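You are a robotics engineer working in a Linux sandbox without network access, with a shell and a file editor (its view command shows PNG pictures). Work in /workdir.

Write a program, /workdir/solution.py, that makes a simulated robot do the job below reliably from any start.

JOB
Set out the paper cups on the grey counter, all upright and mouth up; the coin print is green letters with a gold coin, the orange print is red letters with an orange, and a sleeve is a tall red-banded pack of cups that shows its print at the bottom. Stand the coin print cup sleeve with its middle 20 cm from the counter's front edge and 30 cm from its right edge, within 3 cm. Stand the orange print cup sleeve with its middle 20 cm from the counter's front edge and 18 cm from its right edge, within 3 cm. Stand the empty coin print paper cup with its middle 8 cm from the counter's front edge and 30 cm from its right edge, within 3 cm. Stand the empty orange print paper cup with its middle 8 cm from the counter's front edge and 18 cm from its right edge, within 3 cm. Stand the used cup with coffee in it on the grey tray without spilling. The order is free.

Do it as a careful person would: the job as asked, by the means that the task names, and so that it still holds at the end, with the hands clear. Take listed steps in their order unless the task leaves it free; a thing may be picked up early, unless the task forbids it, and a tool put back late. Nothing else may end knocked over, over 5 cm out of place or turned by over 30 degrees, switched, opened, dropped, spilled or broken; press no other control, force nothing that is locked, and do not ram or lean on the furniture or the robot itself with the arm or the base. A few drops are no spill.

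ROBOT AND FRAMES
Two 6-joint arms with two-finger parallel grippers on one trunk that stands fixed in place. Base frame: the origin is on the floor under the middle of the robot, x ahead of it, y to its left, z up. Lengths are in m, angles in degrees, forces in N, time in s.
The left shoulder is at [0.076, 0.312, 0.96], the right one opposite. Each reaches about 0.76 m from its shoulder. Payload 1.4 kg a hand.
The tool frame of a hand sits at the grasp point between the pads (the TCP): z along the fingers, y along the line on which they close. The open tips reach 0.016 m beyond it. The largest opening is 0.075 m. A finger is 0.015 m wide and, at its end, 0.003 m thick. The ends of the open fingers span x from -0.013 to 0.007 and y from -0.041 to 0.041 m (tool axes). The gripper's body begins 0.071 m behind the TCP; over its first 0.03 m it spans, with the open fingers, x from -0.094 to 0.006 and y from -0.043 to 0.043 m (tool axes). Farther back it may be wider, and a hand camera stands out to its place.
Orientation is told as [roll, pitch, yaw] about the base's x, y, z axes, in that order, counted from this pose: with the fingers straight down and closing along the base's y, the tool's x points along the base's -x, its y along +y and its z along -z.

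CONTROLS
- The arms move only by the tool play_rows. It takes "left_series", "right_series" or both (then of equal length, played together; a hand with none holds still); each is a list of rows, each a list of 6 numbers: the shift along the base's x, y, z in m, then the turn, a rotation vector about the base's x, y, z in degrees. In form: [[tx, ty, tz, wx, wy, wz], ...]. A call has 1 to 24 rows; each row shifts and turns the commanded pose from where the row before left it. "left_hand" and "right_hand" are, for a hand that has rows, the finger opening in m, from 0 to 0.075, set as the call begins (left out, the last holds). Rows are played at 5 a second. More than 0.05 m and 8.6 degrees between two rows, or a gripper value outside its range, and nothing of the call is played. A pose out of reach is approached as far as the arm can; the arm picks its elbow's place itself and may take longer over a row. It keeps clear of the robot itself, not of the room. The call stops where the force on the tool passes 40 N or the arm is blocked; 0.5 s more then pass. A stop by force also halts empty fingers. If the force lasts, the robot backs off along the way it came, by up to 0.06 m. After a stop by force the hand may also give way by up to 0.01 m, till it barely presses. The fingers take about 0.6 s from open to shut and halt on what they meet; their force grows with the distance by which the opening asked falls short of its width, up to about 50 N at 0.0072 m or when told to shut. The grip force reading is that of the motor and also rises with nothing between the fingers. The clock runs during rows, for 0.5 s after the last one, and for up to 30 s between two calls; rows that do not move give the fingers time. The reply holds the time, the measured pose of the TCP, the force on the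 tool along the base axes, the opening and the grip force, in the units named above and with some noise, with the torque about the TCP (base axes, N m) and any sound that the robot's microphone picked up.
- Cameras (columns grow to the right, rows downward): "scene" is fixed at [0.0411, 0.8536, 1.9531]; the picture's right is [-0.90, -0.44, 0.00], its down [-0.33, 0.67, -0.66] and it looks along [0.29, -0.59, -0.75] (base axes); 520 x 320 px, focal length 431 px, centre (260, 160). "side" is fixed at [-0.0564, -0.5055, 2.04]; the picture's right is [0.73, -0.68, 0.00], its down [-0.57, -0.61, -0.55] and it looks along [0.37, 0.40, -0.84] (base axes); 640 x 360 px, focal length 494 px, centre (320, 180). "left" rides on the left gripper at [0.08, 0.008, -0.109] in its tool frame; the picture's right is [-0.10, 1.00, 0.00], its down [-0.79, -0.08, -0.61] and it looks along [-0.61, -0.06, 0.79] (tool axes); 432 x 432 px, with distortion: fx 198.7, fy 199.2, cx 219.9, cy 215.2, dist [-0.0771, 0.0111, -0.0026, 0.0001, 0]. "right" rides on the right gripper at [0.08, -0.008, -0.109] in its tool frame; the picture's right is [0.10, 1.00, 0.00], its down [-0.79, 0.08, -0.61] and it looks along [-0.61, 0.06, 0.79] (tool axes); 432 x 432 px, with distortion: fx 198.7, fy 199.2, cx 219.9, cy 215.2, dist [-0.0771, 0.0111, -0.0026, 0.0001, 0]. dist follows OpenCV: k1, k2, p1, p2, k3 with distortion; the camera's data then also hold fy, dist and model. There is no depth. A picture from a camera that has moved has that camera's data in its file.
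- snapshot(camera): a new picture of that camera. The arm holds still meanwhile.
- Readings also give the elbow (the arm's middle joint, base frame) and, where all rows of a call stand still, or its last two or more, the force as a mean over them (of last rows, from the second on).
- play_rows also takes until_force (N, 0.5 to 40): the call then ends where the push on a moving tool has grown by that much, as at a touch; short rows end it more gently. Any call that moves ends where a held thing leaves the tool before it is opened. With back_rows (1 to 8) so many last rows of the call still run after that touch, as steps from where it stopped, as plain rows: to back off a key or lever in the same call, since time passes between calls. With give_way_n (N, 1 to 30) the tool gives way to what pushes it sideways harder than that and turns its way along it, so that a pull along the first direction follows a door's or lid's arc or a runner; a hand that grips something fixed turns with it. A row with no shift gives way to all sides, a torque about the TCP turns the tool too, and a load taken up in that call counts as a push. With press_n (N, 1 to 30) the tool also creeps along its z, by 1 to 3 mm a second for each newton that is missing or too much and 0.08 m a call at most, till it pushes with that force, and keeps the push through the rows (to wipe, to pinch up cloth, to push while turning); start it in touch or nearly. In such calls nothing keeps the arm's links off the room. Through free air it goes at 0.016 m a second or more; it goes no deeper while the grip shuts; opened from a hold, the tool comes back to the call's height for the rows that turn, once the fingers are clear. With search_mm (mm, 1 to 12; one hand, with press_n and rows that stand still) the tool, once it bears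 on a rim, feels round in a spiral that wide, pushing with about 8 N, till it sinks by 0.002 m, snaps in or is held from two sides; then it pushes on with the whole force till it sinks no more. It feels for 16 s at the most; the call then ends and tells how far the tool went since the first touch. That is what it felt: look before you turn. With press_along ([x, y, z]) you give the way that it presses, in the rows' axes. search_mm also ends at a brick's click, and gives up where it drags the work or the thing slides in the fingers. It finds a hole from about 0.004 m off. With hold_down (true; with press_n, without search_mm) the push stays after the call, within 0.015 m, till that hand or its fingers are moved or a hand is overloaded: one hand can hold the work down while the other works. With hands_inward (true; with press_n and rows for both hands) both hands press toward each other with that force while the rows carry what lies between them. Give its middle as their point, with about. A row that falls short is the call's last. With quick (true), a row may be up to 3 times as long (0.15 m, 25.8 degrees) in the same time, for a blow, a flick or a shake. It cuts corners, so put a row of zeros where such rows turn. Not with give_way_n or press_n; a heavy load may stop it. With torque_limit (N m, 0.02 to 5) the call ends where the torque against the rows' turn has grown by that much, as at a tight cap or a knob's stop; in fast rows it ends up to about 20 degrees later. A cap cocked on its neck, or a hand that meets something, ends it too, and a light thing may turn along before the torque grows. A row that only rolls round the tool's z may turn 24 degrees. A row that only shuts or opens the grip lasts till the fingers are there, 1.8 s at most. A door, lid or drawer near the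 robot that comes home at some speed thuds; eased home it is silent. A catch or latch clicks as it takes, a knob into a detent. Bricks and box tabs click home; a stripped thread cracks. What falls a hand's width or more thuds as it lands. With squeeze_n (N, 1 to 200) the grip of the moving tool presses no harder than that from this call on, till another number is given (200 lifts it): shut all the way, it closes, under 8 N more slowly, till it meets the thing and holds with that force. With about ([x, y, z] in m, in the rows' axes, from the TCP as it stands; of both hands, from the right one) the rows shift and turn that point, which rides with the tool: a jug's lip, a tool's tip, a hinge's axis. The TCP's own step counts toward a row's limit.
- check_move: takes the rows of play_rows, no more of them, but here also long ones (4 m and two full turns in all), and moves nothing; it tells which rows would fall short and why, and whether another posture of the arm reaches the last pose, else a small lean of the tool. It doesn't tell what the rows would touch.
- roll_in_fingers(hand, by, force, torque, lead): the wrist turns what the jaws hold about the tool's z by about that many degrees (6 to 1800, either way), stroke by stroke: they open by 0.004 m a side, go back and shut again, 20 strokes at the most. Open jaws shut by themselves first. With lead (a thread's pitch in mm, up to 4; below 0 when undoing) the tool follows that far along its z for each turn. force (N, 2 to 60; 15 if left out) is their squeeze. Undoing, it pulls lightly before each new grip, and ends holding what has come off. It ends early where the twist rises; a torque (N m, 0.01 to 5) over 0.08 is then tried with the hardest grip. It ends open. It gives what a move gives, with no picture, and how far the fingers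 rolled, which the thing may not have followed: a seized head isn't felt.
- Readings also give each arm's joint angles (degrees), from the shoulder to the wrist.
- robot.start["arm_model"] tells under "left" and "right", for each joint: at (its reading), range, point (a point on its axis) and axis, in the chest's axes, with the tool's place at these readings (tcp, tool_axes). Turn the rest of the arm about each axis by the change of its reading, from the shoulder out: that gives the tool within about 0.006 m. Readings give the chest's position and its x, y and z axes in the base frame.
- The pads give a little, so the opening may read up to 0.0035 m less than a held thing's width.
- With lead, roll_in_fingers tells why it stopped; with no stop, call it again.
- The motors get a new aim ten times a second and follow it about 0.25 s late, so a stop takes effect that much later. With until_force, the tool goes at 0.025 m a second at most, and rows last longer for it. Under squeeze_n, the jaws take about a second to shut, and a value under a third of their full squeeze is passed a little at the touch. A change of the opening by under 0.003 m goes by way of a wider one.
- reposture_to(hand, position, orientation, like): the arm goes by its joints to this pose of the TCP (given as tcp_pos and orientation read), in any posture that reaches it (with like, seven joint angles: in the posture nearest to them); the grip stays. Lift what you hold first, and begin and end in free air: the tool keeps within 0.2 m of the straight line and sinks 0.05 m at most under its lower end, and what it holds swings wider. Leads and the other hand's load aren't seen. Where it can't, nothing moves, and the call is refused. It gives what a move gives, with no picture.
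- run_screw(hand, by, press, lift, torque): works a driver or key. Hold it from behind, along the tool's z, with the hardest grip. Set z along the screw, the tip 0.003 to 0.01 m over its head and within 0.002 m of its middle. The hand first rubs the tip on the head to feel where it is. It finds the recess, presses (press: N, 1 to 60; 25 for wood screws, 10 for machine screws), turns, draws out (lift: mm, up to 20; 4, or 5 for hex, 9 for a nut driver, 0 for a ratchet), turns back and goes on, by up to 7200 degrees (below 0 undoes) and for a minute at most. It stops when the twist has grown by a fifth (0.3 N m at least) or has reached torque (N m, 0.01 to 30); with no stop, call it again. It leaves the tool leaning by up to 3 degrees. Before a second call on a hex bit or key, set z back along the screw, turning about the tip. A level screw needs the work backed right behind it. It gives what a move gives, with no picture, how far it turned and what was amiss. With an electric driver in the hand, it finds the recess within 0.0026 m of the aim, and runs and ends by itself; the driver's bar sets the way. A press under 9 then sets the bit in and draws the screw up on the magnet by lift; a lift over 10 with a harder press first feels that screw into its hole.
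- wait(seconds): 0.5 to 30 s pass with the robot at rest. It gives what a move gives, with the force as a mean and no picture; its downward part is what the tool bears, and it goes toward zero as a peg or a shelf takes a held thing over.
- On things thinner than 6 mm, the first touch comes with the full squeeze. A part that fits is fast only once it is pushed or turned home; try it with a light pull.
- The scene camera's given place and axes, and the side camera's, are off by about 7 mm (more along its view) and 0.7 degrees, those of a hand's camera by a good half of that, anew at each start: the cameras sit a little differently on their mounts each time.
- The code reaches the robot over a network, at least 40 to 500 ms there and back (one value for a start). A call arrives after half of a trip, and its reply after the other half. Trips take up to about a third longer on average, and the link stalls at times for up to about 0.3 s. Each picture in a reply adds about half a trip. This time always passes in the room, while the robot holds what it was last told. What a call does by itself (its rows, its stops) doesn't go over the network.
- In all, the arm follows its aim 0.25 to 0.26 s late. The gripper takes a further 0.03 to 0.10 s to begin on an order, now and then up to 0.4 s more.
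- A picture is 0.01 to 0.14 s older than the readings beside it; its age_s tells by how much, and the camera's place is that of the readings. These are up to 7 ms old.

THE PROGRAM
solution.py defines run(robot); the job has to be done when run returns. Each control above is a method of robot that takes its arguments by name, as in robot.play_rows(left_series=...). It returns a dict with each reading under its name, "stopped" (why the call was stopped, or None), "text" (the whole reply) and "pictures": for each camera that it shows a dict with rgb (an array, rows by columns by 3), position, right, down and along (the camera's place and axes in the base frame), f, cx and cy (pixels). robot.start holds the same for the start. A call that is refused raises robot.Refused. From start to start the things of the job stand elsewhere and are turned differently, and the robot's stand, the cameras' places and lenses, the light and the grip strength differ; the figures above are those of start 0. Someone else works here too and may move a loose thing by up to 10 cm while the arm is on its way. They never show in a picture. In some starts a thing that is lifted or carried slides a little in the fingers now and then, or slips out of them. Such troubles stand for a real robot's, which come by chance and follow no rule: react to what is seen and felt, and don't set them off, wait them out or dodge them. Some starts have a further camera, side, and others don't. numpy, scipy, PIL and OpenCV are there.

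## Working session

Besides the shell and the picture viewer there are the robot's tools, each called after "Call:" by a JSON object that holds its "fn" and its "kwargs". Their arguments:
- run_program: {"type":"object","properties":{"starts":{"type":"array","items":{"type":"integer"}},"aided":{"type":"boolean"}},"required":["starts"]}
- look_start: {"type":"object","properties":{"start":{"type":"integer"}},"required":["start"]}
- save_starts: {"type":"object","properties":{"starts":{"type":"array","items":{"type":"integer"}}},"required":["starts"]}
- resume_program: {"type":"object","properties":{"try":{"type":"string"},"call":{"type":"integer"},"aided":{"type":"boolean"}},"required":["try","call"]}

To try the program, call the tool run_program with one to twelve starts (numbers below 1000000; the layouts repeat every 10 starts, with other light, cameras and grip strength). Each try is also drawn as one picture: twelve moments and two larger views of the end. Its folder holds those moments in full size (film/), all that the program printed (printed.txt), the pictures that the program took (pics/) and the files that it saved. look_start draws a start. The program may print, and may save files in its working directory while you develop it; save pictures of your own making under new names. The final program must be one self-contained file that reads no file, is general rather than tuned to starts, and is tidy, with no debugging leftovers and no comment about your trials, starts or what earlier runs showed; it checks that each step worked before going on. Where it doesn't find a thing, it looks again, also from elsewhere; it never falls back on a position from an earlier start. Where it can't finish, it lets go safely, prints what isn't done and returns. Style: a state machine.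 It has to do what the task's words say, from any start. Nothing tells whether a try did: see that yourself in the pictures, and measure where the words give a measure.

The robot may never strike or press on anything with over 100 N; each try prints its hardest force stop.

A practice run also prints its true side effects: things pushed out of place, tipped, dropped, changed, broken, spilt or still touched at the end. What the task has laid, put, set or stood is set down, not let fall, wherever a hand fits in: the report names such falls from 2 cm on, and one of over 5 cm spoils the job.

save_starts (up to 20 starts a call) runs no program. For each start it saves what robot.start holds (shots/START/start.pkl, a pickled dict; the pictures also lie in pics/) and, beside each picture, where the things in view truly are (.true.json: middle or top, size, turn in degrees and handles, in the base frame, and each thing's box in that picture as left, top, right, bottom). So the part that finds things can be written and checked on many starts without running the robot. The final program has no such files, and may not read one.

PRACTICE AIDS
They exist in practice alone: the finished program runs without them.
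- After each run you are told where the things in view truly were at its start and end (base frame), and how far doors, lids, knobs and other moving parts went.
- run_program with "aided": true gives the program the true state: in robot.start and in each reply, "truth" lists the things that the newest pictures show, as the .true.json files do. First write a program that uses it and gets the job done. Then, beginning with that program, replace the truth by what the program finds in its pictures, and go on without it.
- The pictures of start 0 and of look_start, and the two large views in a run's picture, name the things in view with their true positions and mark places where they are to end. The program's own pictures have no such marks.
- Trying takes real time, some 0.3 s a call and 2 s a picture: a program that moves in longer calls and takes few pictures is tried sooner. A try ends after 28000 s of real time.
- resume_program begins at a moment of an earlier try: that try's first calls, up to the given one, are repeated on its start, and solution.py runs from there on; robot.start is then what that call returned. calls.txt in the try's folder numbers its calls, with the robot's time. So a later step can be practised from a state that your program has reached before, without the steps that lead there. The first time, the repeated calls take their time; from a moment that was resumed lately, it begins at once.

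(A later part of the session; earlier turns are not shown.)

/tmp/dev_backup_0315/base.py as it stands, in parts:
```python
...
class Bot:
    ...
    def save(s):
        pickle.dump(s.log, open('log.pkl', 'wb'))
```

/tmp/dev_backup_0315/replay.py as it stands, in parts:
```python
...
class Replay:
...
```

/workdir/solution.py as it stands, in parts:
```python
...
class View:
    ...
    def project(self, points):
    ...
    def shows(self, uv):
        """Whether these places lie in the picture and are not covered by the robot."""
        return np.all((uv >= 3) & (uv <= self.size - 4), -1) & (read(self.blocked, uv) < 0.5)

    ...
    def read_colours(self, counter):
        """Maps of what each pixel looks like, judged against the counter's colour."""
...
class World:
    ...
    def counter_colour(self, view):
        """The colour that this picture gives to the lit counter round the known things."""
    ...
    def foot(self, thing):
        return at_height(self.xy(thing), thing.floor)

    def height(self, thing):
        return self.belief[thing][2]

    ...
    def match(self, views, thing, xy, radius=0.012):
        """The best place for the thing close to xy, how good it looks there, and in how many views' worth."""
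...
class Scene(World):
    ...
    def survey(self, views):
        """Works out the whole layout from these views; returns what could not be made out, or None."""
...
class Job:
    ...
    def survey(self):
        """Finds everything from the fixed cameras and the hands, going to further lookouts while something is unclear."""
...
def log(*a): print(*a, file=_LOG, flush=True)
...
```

Call:
{"fn": "run_program", "kwargs": {"starts": [101,52,77,90,107,108,109,110], "aided": true}}

```text
start 101: the program ran to its end; ended at 350 s after 240 calls; force stops 0; side effects: none; picture: runs/042_start101/film.png
truly, at the start (base frame, m): orange print paper cup middle [0.512, 0.03, 0.939], turned -90.0 degrees; tray top [0.689, 0.255, 0.904], turned -4.0 degrees; orange print paper cup middle [0.583, -0.111, 0.939], turned -131.0 degrees; service counter top [0.48, 0.39, 0.9], turned -90.0 degrees; coin print paper cup middle [0.397, 0.037, 0.939], turned 163.0 degrees; coin print cup sleeve middle [0.631, 0.013, 1.002], turned -154.0 degrees; orange print cup sleeve middle [0.579, -0.27, 1.005], turned -43.0 degrees; microfibre cloth middle [0.51, 0.619, 0.903], its own corners [[0.345, 0.789, 0.903], [0.343, 0.465, 0.904], [0.666, 0.457, 0.903], [0.668, 0.779, 0.905]], 100% lying open; sorting tray middle [0.689, 0.255, 0.911], turned -4.0 degrees; left stock cupboard door middle [0.394, 0.314, 0.51], turned to 0.0 degrees (shut 0.0, open 108.0); ink pad middle [0.732, -0.27, 0.908], turned -90.0 degrees; right stock cupboard door middle [0.394, -0.134, 0.51], turned to 0.0 degrees (shut 0.0, open 108.0)
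truly, at the end (base frame, m): orange print paper cup middle [0.589, 0.208, 0.943], turned -83.0 degrees; tray top [0.689, 0.255, 0.904], turned -4.0 degrees; orange print paper cup middle [0.431, -0.201, 0.939], turned -131.0 degrees; service counter top [0.48, 0.39, 0.9], turned -90.0 degrees; coin print paper cup middle [0.429, -0.08, 0.939], turned 163.0 degrees; coin print cup sleeve middle [0.554, -0.076, 1.002], turned 154.0 degrees; orange print cup sleeve middle [0.549, -0.195, 1.005], turned -25.0 degrees
truly, parts that move: left stock cupboard door turns from 0 (shut) to 108 (open) degrees: 0 at the start, 0 to 0 on the way, 0 at the end; right stock cupboard door turns from 0 (shut) to 108 (open) degrees: 0 at the start, 0 to 0 on the way, 0 at the end; light switch rocker turns from -7 (shut) to 7 (open) degrees: 7 at the start, 7 to 7 on the way, 7 at the end
All five things stand in their places.

start 52: the program ran to its end; ended at 340 s after 261 calls; force stops 0; side effects: none; picture: runs/042_start52/film.png
truly, at the start (base frame, m): orange print paper cup middle [0.569, -0.037, 0.939], turned -158.0 degrees; tray top [0.631, 0.211, 0.904], turned -6.0 degrees; orange print paper cup middle [0.673, -0.208, 0.939], turned 176.0 degrees; service counter top [0.48, 0.34, 0.9], turned -90.0 degrees; coin print paper cup middle [0.465, -0.02, 0.939], turned -90.0 degrees; coin print cup sleeve middle [0.697, -0.074, 1.002], turned 39.0 degrees; orange print cup sleeve middle [0.647, -0.319, 1.005], turned -105.0 degrees; sorting tray middle [0.631, 0.211, 0.911], turned -6.0 degrees; microfibre cloth middle [0.51, 0.569, 0.903], its own corners [[0.345, 0.739, 0.903], [0.343, 0.415, 0.904], [0.666, 0.407, 0.903], [0.668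, 0.729, 0.905]], 100% lying open; left stock cupboard door middle [0.394, 0.264, 0.51], turned to 0.0 degrees (shut 0.0, open 108.0); right stock cupboard door middle [0.394, -0.184, 0.51], turned to 0.0 degrees (shut 0.0, open 108.0)
truly, at the end (base frame, m): orange print paper cup middle [0.536, 0.182, 0.943], turned -135.0 degrees; tray top [0.631, 0.211, 0.904], turned -6.0 degrees; orange print paper cup middle [0.432, -0.25, 0.939], turned -139.0 degrees; service counter top [0.48, 0.34, 0.9], turned -90.0 degrees; coin print paper cup middle [0.431, -0.127, 0.939], turned -90.0 degrees; coin print cup sleeve middle [0.551, -0.131, 1.002], turned 17.0 degrees; orange print cup sleeve middle [0.549, -0.245, 1.005], turned -94.0 degrees; microfibre cloth middle [0.51, 0.569, 0.903], its own corners [[0.345, 0.739, 0.903], [0.343, 0.415, 0.904], [0.666, 0.407, 0.903], [0.668, 0.729, 0.905]], 100% lying open
truly, parts that move: left stock cupboard door turns from 0 (shut) to 108 (open) degrees: 0 at the start, 0 to 0 on the way, 0 at the end; right stock cupboard door turns from 0 (shut) to 108 (open) degrees: 0 at the start, 0 to 0 on the way, 0 at the end; light switch rocker turns from -7 (shut) to 7 (open) degrees: 7 at the start, 7 to 7 on the way, 7 at the end
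All five things stand in their places.

start 77: the program ran to its end; ended at 338 s after 282 calls; force stops 0; side effects: none; picture: runs/042_start77/film.png
truly, at the start (base frame, m): orange print paper cup middle [0.604, -0.02, 0.939], turned -90.0 degrees; tray top [0.61, 0.221, 0.904], turned 180.0 degrees; orange print paper cup middle [0.686, -0.166, 0.939], turned -103.0 degrees; service counter top [0.43, 0.34, 0.9], turned -90.0 degrees; coin print paper cup middle [0.452, -0.018, 0.939], turned 77.0 degrees; coin print cup sleeve middle [0.705, -0.063, 1.002], turned 15.0 degrees; orange print cup sleeve middle [0.658, -0.3, 1.005], turned -148.0 degrees; microfibre cloth middle [0.46, 0.569, 0.903], its own corners [[0.295, 0.739, 0.903], [0.293, 0.415, 0.904], [0.616, 0.407, 0.903], [0.618, 0.729, 0.905]], 100% lying open
truly, at the end (base frame, m): orange print paper cup middle [0.517, 0.184, 0.943], turned -126.0 degrees; tray top [0.61, 0.221, 0.904], turned 180.0 degrees; orange print paper cup middle [0.38, -0.247, 0.939], turned -81.0 degrees; service counter top [0.43, 0.34, 0.9], turned -90.0 degrees; coin print paper cup middle [0.377, -0.13, 0.939], turned 77.0 degrees; coin print cup sleeve middle [0.497, -0.131, 1.002], turned -12.0 degrees; orange print cup sleeve middle [0.499, -0.246, 1.005], turned -134.0 degrees; microfibre cloth middle [0.46, 0.569, 0.903], its own corners [[0.295, 0.739, 0.903], [0.293, 0.415, 0.904], [0.616, 0.407, 0.903], [0.618, 0.729, 0.905]], 100% lying open
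truly, parts that move: right stock cupboard door turns from 0 (shut) to 108 (open) degrees: 0 at the start, 0 to 0 on the way, 0 at the end; light switch rocker turns from -7 (shut) to 7 (open) degrees: 7 at the start, 7 to 7 on the way, 7 at the end
All five things stand in their places.

start 90: the program ran to its end; ended at 304 s after 260 calls; force stops 0; side effects: none; picture: runs/042_start90/film.png
truly, at the start (base frame, m): orange print paper cup middle [0.53, 0.036, 0.939], turned -141.0 degrees; tray top [0.544, 0.326, 0.904], turned 177.0 degrees; orange print paper cup middle [0.63, -0.131, 0.939], turned 176.0 degrees; service counter top [0.48, 0.44, 0.9], turned -90.0 degrees; coin print paper cup middle [0.394, 0.054, 0.939], turned 0.0 degrees; coin print cup sleeve middle [0.658, -0.005, 1.002], turned -82.0 degrees; orange print cup sleeve middle [0.597, -0.25, 1.005], turned -107.0 degrees; sorting tray middle [0.544, 0.326, 0.911], turned 177.0 degrees; microfibre cloth middle [0.51, 0.669, 0.903], its own corners [[0.345, 0.839, 0.903], [0.343, 0.515, 0.904], [0.666, 0.507, 0.903], [0.668, 0.829, 0.905]], 100% lying open; right stock cupboard door middle [0.394, -0.084, 0.51], turned to 0.0 degrees (shut 0.0, open 108.0); ink pad middle [0.76, -0.254, 0.908], turned -90.0 degrees
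truly, at the end (base frame, m): orange print paper cup middle [0.548, 0.277, 0.943], turned -117.0 degrees; tray top [0.544, 0.326, 0.904], turned 177.0 degrees; orange print paper cup middle [0.43, -0.15, 0.939], turned 168.0 degrees; service counter top [0.48, 0.44, 0.9], turned -90.0 degrees; coin print paper cup middle [0.431, -0.031, 0.939], turned 1.0 degrees; coin print cup sleeve middle [0.553, -0.031, 1.002], turned -45.0 degrees; orange print cup sleeve middle [0.55, -0.151, 1.005], turned -101.0 degrees; sorting tray middle [0.544, 0.326, 0.911], turned 177.0 degrees
truly, parts that move: right stock cupboard door turns from 0 (shut) to 108 (open) degrees: 0 at the start, 0 to 0 on the way, 0 at the end; light switch rocker turns from -7 (shut) to 7 (open) degrees: 7 at the start, 7 to 7 on the way, 7 at the end
All five things stand in their places.

start 107: the program ran to its end; ended at 220 s after 104 calls; force stops 0; side effects: none; picture: runs/042_start107/film.png
truly, at the start (base frame, m): orange print paper cup middle [0.604, -0.02, 0.939], turned -90.0 degrees; tray top [0.61, 0.221, 0.904], turned 180.0 degrees; orange print paper cup middle [0.686, -0.166, 0.939], turned -103.0 degrees; service counter top [0.43, 0.34, 0.9], turned -90.0 degrees; coin print paper cup middle [0.452, -0.018, 0.939], turned 77.0 degrees; coin print cup sleeve middle [0.705, -0.063, 1.002], turned 15.0 degrees; orange print cup sleeve middle [0.658, -0.3, 1.005], turned -148.0 degrees; microfibre cloth middle [0.46, 0.569, 0.903], its own corners [[0.295, 0.739, 0.903], [0.293, 0.415, 0.904], [0.616, 0.407, 0.903], [0.618, 0.729, 0.905]], 100% lying open
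truly, at the end (base frame, m): orange print paper cup middle [0.604, -0.02, 0.939], turned -90.0 degrees; tray top [0.61, 0.221, 0.904], turned 180.0 degrees; orange print paper cup middle [0.686, -0.166, 0.939], turned -103.0 degrees; service counter top [0.43, 0.34, 0.9], turned -90.0 degrees; coin print paper cup middle [0.452, -0.018, 0.939], turned 77.0 degrees; coin print cup sleeve middle [0.705, -0.063, 1.002], turned 15.0 degrees; orange print cup sleeve middle [0.658, -0.3, 1.005], turned -148.0 degrees; microfibre cloth middle [0.46, 0.569, 0.903], its own corners [[0.295, 0.739, 0.903], [0.293, 0.415, 0.904], [0.616, 0.407, 0.903], [0.618, 0.729, 0.905]], 100% lying open
Not done: I could not make out the prints and the coffee.

start 108: the program ran to its end; ended at 313 s after 250 calls; force stops 0; side effects: none; picture: runs/042_start108/film.png
truly, at the start (base frame, m): orange print paper cup middle [0.551, -0.011, 0.939], turned 81.0 degrees; tray top [0.523, 0.257, 0.904], turned 3.0 degrees; orange print paper cup middle [0.635, -0.159, 0.939], turned 59.0 degrees; service counter top [0.48, 0.39, 0.9], turned -90.0 degrees; coin print paper cup middle [0.448, -0.01, 0.939], turned 101.0 degrees; coin print cup sleeve middle [0.675, -0.031, 1.002], turned 48.0 degrees; orange print cup sleeve middle [0.607, -0.303, 1.005], turned -96.0 degrees; microfibre cloth middle [0.51, 0.619, 0.903], its own corners [[0.345, 0.789, 0.903], [0.343, 0.465, 0.904], [0.666, 0.457, 0.903], [0.668, 0.779, 0.905]], 100% lying open; sorting tray middle [0.523, 0.257, 0.911], turned 3.0 degrees; right stock cupboard door middle [0.394, -0.134, 0.51], turned to 0.0 degrees (shut 0.0, open 108.0); ink pad middle [0.76, -0.301, 0.908], turned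 -90.0 degrees
truly, at the end (base frame, m): orange print paper cup middle [0.528, 0.215, 0.943], turned 80.0 degrees; tray top [0.523, 0.257, 0.904], turned 3.0 degrees; orange print paper cup middle [0.431, -0.197, 0.939], turned 82.0 degrees; service counter top [0.48, 0.39, 0.9], turned -90.0 degrees; coin print paper cup middle [0.431, -0.079, 0.939], turned 101.0 degrees; coin print cup sleeve middle [0.549, -0.08, 1.002], turned 12.0 degrees; orange print cup sleeve middle [0.546, -0.198, 1.005], turned -74.0 degrees; sorting tray middle [0.523, 0.257, 0.911], turned 3.0 degrees
truly, parts that move: right stock cupboard door turns from 0 (shut) to 108 (open) degrees: 0 at the start, 0 to 0 on the way, 0 at the end; light switch rocker turns from -7 (shut) to 7 (open) degrees: 7 at the start, 7 to 7 on the way, 7 at the end
All five things stand in their places.

start 109: the program ran to its end; ended at 378 s after 262 calls; force stops 0; side effects: none; picture: runs/042_start109/film.png
truly, at the start (base frame, m): orange print paper cup middle [0.586, 0.02, 0.939], turned -140.0 degrees; tray top [0.568, 0.264, 0.904], turned -175.0 degrees; orange print paper cup middle [0.66, -0.11, 0.939], turned 108.0 degrees; service counter top [0.48, 0.39, 0.9], turned -90.0 degrees; coin print paper cup middle [0.435, 0.01, 0.939], turned 142.0 degrees; coin print cup sleeve middle [0.703, -0.01, 1.002], turned -90.0 degrees; orange print cup sleeve middle [0.635, -0.26, 1.005], turned 171.0 degrees; microfibre cloth middle [0.51, 0.619, 0.903], its own corners [[0.345, 0.789, 0.903], [0.343, 0.465, 0.904], [0.666, 0.457, 0.903], [0.668, 0.779, 0.905]], 100% lying open; sorting tray middle [0.568, 0.264, 0.911], turned -175.0 degrees; right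 stock cupboard door middle [0.394, -0.134, 0.51], turned to 0.0 degrees (shut 0.0, open 108.0)
truly, at the end (base frame, m): orange print paper cup middle [0.523, 0.214, 0.943], turned -178.0 degrees; tray top [0.568, 0.264, 0.904], turned -175.0 degrees; orange print paper cup middle [0.431, -0.199, 0.939], turned 130.0 degrees; service counter top [0.48, 0.39, 0.9], turned -90.0 degrees; coin print paper cup middle [0.431, -0.085, 0.939], turned 141.0 degrees; coin print cup sleeve middle [0.55, -0.076, 1.002], turned -50.0 degrees; orange print cup sleeve middle [0.55, -0.199, 1.005], turned -174.0 degrees; sorting tray middle [0.568, 0.264, 0.911], turned -175.0 degrees
truly, parts that move: right stock cupboard door turns from 0 (shut) to 108 (open) degrees: 0 at the start, 0 to 0 on the way, 0 at the end; light switch rocker turns from -7 (shut) to 7 (open) degrees: 7 at the start, 7 to 7 on the way, 7 at the end
All five things stand in their places.

start 110: the program ran to its end; ended at 284 s after 252 calls; force stops 0; side effects: none; picture: runs/042_start110/film.png
truly, at the start (base frame, m): orange print paper cup middle [0.53, 0.036, 0.939], turned -141.0 degrees; tray top [0.544, 0.326, 0.904], turned 177.0 degrees; orange print paper cup middle [0.63, -0.131, 0.939], turned 176.0 degrees; service counter top [0.48, 0.44, 0.9], turned -90.0 degrees; coin print paper cup middle [0.394, 0.054, 0.939], turned 0.0 degrees; coin print cup sleeve middle [0.658, -0.005, 1.002], turned -82.0 degrees; orange print cup sleeve middle [0.597, -0.25, 1.005], turned -107.0 degrees; sorting tray middle [0.544, 0.326, 0.911], turned 177.0 degrees; microfibre cloth middle [0.51, 0.669, 0.903], its own corners [[0.345, 0.839, 0.903], [0.343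, 0.515, 0.904], [0.666, 0.507, 0.903], [0.668, 0.829, 0.905]], 100% lying open; right stock cupboard door middle [0.394, -0.084, 0.51], turned to 0.0 degrees (shut 0.0, open 108.0); ink pad middle [0.76, -0.254, 0.908], turned -90.0 degrees
truly, at the end (base frame, m): orange print paper cup middle [0.547, 0.273, 0.943], turned -119.0 degrees; tray top [0.544, 0.326, 0.904], turned 177.0 degrees; orange print paper cup middle [0.43, -0.149, 0.939], turned 168.0 degrees; service counter top [0.48, 0.44, 0.9], turned -90.0 degrees; coin print paper cup middle [0.428, -0.028, 0.939], turned 2.0 degrees; coin print cup sleeve middle [0.55, -0.029, 1.002], turned -50.0 degrees; orange print cup sleeve middle [0.55, -0.15, 1.005], turned -83.0 degrees; sorting tray middle [0.544, 0.326, 0.911], turned 177.0 degrees
truly, parts that move: right stock cupboard door turns from 0 (shut) to 108 (open) degrees: 0 at the start, 0 to 0 on the way, 0 at the end; light switch rocker turns from -7 (shut) to 7 (open) degrees: 7 at the start, 7 to 7 on the way, 7 at the end
All five things stand in their places.
```

```bash
cd /workdir; cut -c1-200 runs/042_start107/log.txt | tail -16; ls runs/042_start107/pics | grep png | head -20 | tr '\n' ' '; python3 - <<'E'
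from PIL import Image, ImageDraw
import glob
fs=sorted(glob.glob('/workdir/runs/042_start107/pics/*.png'))[3:12]
W=Image.new('RGB',(520*3,432*3))
for i,f in enumerate(fs):
    im=Image.open(f).convert('RGB'); ImageDraw.Draw(im).text((5,5),f[-14:],fill=(255,255,0)); W.paste(im,(520*(i%3),432*(i//3)))
W.save('/tmp/m.png')
E
```

```text
   discover [(True, array([ 0.66, -0.3 ])), (True, array([ 0.709, -0.062])), (False, array([ 0.453, -0.019])), (False, array([ 0.608, -0.019])), (False, array([ 0.69 , -0.167]))]
   survey the prints and the coffee 12 ['0.71 0.74 0.80 0.78 0.75 0.87', '0.69 0.69 0.78 0.76 0.65', '0.77 0.73 0.83 0.78 0.68 0.87', '0.69 0.69 0.78 0.72 0.70 0.87', '0.66 0.70 0.74 0.75 0.74 0.86', 
== -> SURVEY t=152.4 call 79 real 324
   discover [(True, array([ 0.708, -0.062])), (True, array([ 0.663, -0.3  ])), (False, array([ 0.453, -0.013])), (False, array([ 0.608, -0.018]))]
   discover [(True, array([ 0.708, -0.062])), (True, array([ 0.663, -0.3  ])), (False, array([ 0.453, -0.013])), (False, array([ 0.608, -0.018]))]
   discover [(True, array([ 0.661, -0.3  ])), (True, array([ 0.709, -0.062])), (False, array([ 0.455, -0.017])), (False, array([ 0.607, -0.019])), (False, array([ 0.688, -0.166]))]
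   survey the prints and the coffee 7 ['0.71 0.74 0.80 0.78 0.70 0.87', '0.71 0.69 0.81 0.69 0.63', '0.76 0.75 0.83 0.76 0.69 0.87', '0.72 0.64 0.78 0.68 0.74 0.86', '0.70 0.68 0.75 0.76 0.75 0.86', '
   discover [(True, array([ 0.661, -0.3  ])), (True, array([ 0.709, -0.062])), (False, array([ 0.455, -0.017])), (False, array([ 0.608, -0.019])), (False, array([ 0.69 , -0.167]))]
   survey the prints and the coffee 12 ['0.70 0.74 0.81 0.78 0.74 0.87', '0.71 0.69 0.80 0.68 0.63', '0.76 0.74 0.83 0.76 0.69 0.87', '0.71 0.64 0.77 0.68 0.74 0.86', '0.70 0.69 0.75 0.75 0.76 0.86', 
== -> END t=205.0 call 104 real 410
     orange sleeve  [ 0.662 -0.3  ] [0.358 0.128] [0.    0.721] 0.00 err [ 3.8 -0.3] z -0.0 tilt 0
     coin sleeve    [ 0.709 -0.062] [0.407 0.366] [0.141 0.015] 0.00 err [3.7 0.6] z 0.5 tilt 0
     coin cup       [ 0.454 -0.018] [0.153 0.411] [0.618 0.298] 0.00 err [ 2.5 -0.2] z -0.5 tilt 0
     used cup       [ 0.608 -0.02 ] [0.306 0.409] [0.    1.164] 0.03 err [4.2 0.2] z -0.5 tilt 0
     orange cup     [ 0.691 -0.167] [0.389 0.261] [0.    1.025] 0.00 err [ 5.5 -1.2] z -0.5 tilt 0
     tray [0.61 0.23 0.  ] counter [ 0.304 -0.43   0.005] [array([-0.1,  0.8, -0.7,  4. ,  1.4, -3.9]), array([ 0.4, -0. , -0.8, -4.1, -1.5,  2.5])]
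000_left.png 000_right.png 000_scene.png 000_side.png 006_scene.png 007_left.png 008_right.png 010_left.png 013_left.png 016_right.png 019_right.png 021_side.png 024_left.png 027_left.png 031_right.png 033_right.png 035_side.png 037_scene.png 038_left.png 039_right.png 
```

View /tmp/m.png

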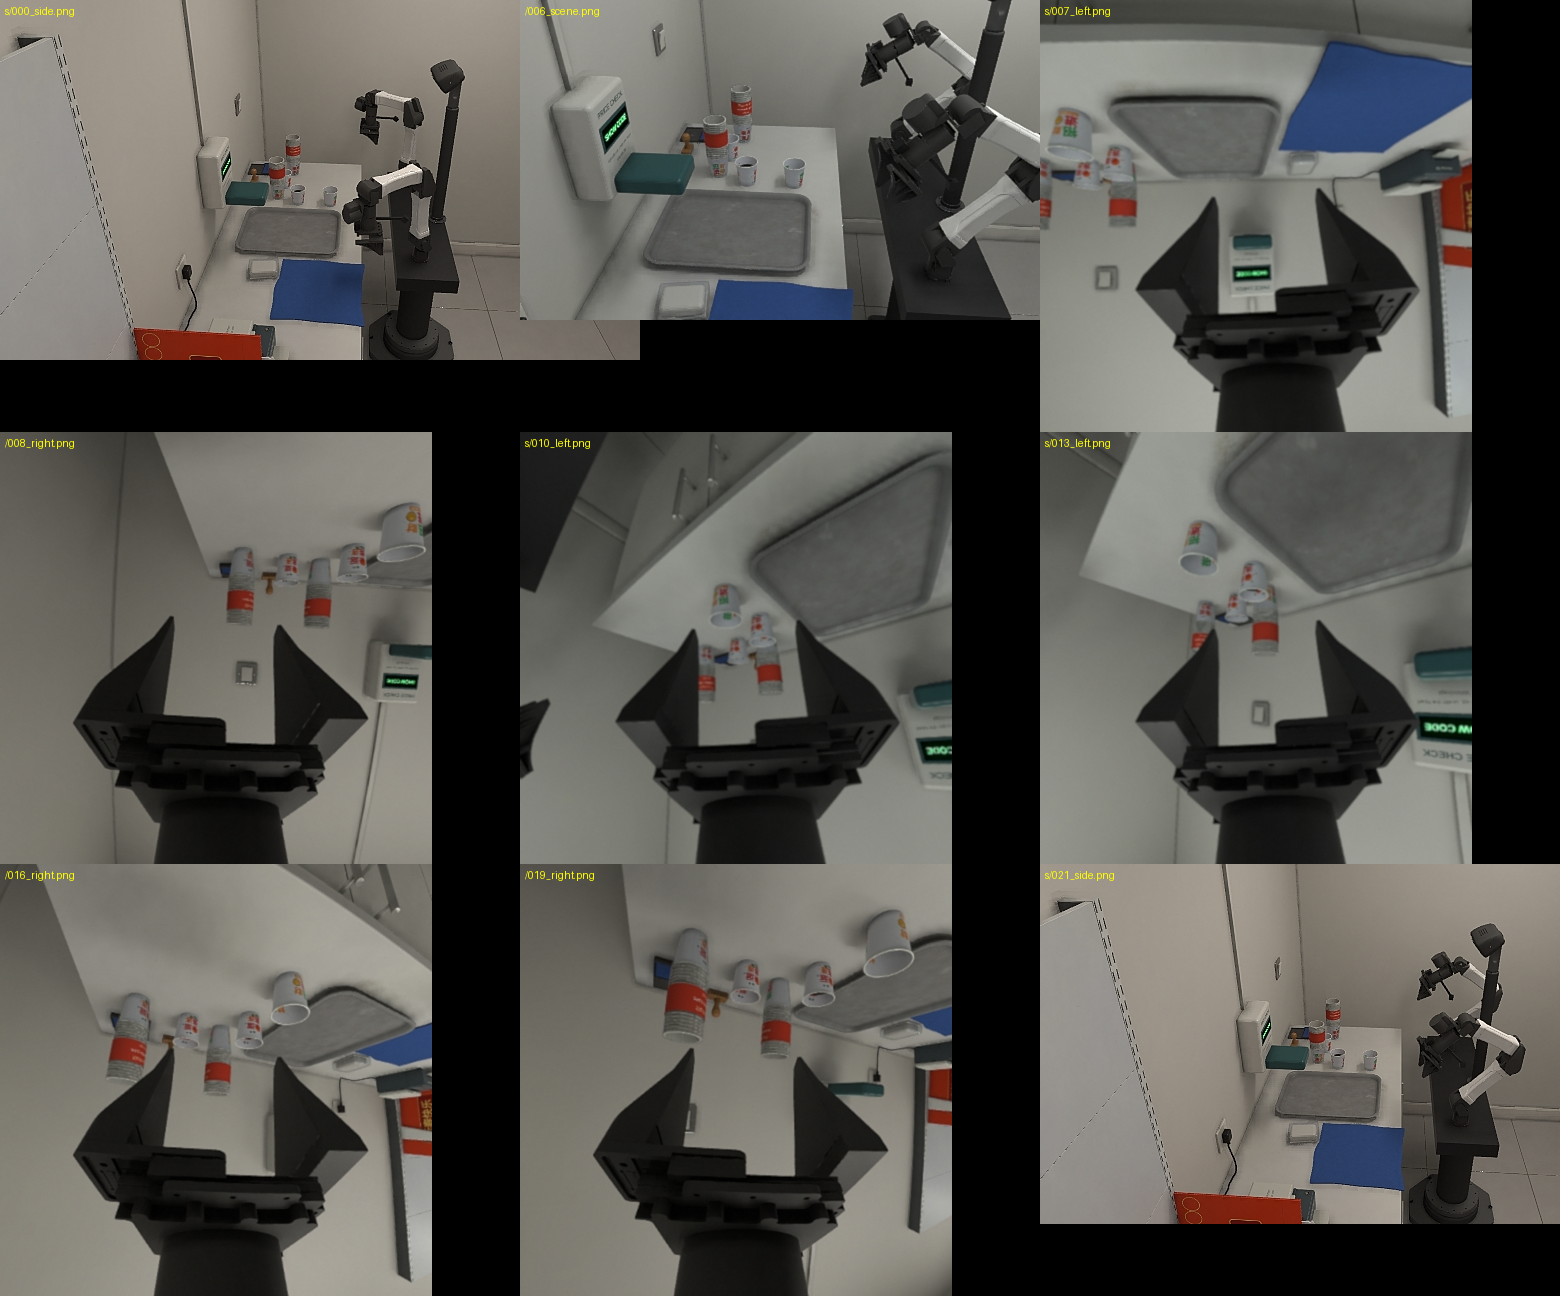

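```bash
cd /workdir; python3 - <<'E'
import glob,re,numpy as np
rows={}
for f in sorted(glob.glob('runs/0[1-4]*/log.txt')):
    d={}
    for l in open(f):
        m=re.match(r'\s+(orange sleeve|coin sleeve|coin cup|used cup|orange cup)\s+\[.*?\] \[.*?\] \[(.*?)\] (\S+)',l)
        if m and m[1] not in d: d[m[1]]=([float(x) for x in m[2].split()],float(m[3]))
    if len(d)==5:
        g=lambda k:d[k][0][0]/(sum(d[k][0])+.01)
        rows[int(f.split('start')[1].split('/')[0])]=(d['used cup'][1],max(d['coin cup'][1],d['orange cup'][1]),g('coin cup'),g('orange cup'),g('coin sleeve'),g('orange sleeve'),d['coin sleeve'][0][0],d['coin cup'][0][0])
k=np.array(list(rows)); a=np.array(list(rows.values())); print(len(a))
np.set_printoptions(precision=2,suppress=True,linewidth=200)
for j,n in enumerate('coffee others gcc goc gcs gos csInk ccInk'.split()):
    o=np.argsort(a[:,j]*(-1 if j in(1,3,5) else 1))[:9]; print(n,[(int(k[i]),round(float(a[i,j]),2)) for i in o])
E
cat > dev/surveyset.py <<'E'
# surveyset.py RUN : replays a run up to its first finished survey(s) and keeps the fitted views
import sys,os,runpy,pickle,numpy as np
sys.path.insert(0,'/workdir/dev')
from replay import *
d=os.path.abspath(sys.argv[1]); name=os.path.basename(d); os.makedirs('/tmp/rp_'+name,exist_ok=True); os.chdir('/tmp/rp_'+name)
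S=runpy.run_path(d+'/solution.py'); R=Replay(d); V=[]
rp=S['Scene'].read_prints; nt=S['Scene'].name_things
def g(self,view): V.append(view); return rp(self,view)
def h(self):
    r=nt(self); idx=[i for i in range(R.k) if R.calls[i][0]=='snapshot'][-len(V):]
    out=dict(things=[(t.sleeve,t.role,self.foot(t),self.height(t)) for t in self.things],sure=r,views=[
        dict(file=R.files[i],pic={k:x for k,x in R.calls[i][2]['pictures'][v.name].items() if k!='rgb'},name=v.name,eye=v.eye,axes=v.axes,blocked=np.packbits(v.blocked>.5),colour=self.counter_colour(v),
             support=[v.support.get(t,(0,0)) for t in self.things]) for i,v in zip(idx,V)])
    pickle.dump(out,open('/workdir/dev/surv/'+name+'.pkl','wb')); print(name,len(V),r); raise End
S['Scene'].read_prints=g; S['Scene'].name_things=h
try: S['run'](R)
except End: pass
E
mkdir -p dev/surv; export OMP_NUM_THREADS=1 OPENBLAS_NUM_THREADS=1; time (ls -d runs/042_* runs/038_* runs/037_* runs/036_* runs/031_* runs/026_* runs/027_* runs/020_* | xargs -P2 -I{} python3 dev/surveyset.py {} 2>&1 | tail -80 | tr '\n' ';')
```

```text
78
coffee [(107, 0.03), (108, 0.16), (67, 0.19), (23, 0.2), (58, 0.21), (87, 0.22), (47, 0.22), (33, 0.22), (95, 0.22)]
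others [(22, 0.11), (82, 0.11), (74, 0.08), (51, 0.07), (57, 0.05), (30, 0.04), (26, 0.03), (70, 0.02), (75, 0.02)]
gcc [(61, 0.51), (101, 0.53), (31, 0.54), (81, 0.54), (40, 0.55), (41, 0.56), (51, 0.57), (71, 0.57), (21, 0.58)]
goc [(0, 0.0), (21, 0.0), (22, 0.0), (23, 0.0), (24, 0.0), (25, 0.0), (26, 0.0), (27, 0.0), (28, 0.0)]
gcs [(84, 0.52), (34, 0.55), (74, 0.6), (44, 0.62), (94, 0.66), (64, 0.68), (24, 0.68), (41, 0.71), (55, 0.73)]
gos [(0, 0.0), (21, 0.0), (22, 0.0), (23, 0.0), (24, 0.0), (25, 0.0), (26, 0.0), (27, 0.0), (28, 0.0)]
csInk [(84, 0.04), (34, 0.05), (74, 0.06), (94, 0.07), (44, 0.07), (64, 0.08), (24, 0.09), (75, 0.09), (37, 0.09)]
ccInk [(61, 0.3), (40, 0.3), (109, 0.33), (37, 0.33), (49, 0.34), (31, 0.34), (69, 0.35), (43, 0.36), (63, 0.36)]
020_start40 7 True;020_start43 7 True;020_start44 7 True;020_start46 7 True;020_start47 7 False;026_start52 7 True;026_start57 7 True;026_start55 7 True;026_start58 7 True;026_start59 7 True;026_start60 7 True;026_start61 7 True;026_start63 7 True;027_start64 7 True;027_start65 7 True;027_start66 7 True;027_start68 7 True;027_start67 7 True;027_start69 7 True;031_start70 7 True;031_start71 7 True;031_start72 7 True;031_start74 7 True;031_start73 7 True;031_start75 7 True;031_start76 7 True;031_start77 7 False;036_start78 7 True;036_start79 7 False;036_start80 7 True;036_start81 7 True;036_start82 7 True;036_start83 7 True;036_start84 7 True;036_start85 7 True;037_start86 7 True;037_start87 7 False;037_start88 7 True;037_start89 7 True;037_start90 7 False;037_start91 7 True;038_start90 7 False;038_start92 7 True;038_start93 7 True;038_start94 7 True;038_start95 7 True;042_start101 7 True;042_start107 7 False;042_start108 7 True;042_start109 7 True;042_start110 7 True;042_start52 7 True;042_start77 7 False;042_start90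 7 False;
real	4m6.403s
user	7m38.620s
sys	0m27.400s
```

```bash
cd /workdir; cat > dev/surveval.py <<'E'
import sys,glob,pickle,runpy,numpy as np,cv2
from PIL import Image
np.set_printoptions(precision=2,suppress=True,linewidth=200)
S=runpy.run_path('/workdir/solution.py' if len(sys.argv)<2 else sys.argv[1])
def load(f):
    D=pickle.load(open(f,'rb')); V=[]
    for r in D['views']:
        v=S['View'](r['name'],dict(r['pic'],rgb=np.array(Image.open(r['file']).convert('RGB'))))
        v.eye,v.axes=r['eye'],r['axes']; v.blocked=np.unpackbits(r['blocked'])[:v.blocked.size].reshape(v.blocked.shape).astype(np.float32); v.read_colours(r['colour']); v.sup=r['support']; v.colour=r['colour']; v.file=r['file']; V.append(v)
    return D['things'],V
def sight(T,k,v,pts):
    seen=v.shows(v.project(pts))
    for j,(s,role,foot,h) in enumerate(T):
        if j!=k: seen&=~S['crosses'](v.eye,pts,foot,h,.0392)[1]
    return seen
E
cat > /tmp/z.py <<'E'
import sys; sys.path.insert(0,'/workdir/dev'); sys.argv=['x','/workdir/dev/final_candidate_1.py']
from surveval import *
rows=[]
for name in ['042_start107','042_start90','036_start79']:
    T,V=load(f'/workdir/dev/surv/{name}.pkl')
    for role in ('used cup','orange cup','coin cup'):
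        foot=[t for t in T if t[1]==role][0][2]; row=[]
        for v in V:
            c=v.project(foot+(0,0,.07)); r=v.focal[0]*.055/np.linalg.norm(v.eye-foot); raw=np.array(Image.open(v.file).convert('RGB'))
            M=np.float32([[r/55,0,c[0]-r],[0,r/55,c[1]-r]]); im=cv2.warpAffine(raw,M,(110,110),flags=cv2.INTER_LINEAR|cv2.WARP_INVERSE_MAP)
            e=np.degrees(np.arctan2(v.eye[2]-.979,np.linalg.norm((v.eye-foot)[:2]))); cv2.putText(im,'%d'%e,(2,12),0,.45,(255,255,0)); row.append(im)
        rows.append(np.hstack(row))
Image.fromarray(np.vstack(rows)).resize((1078,1386)).save('/tmp/m.png')
E
python3 /tmp/z.py
```

```text
(no output)
```

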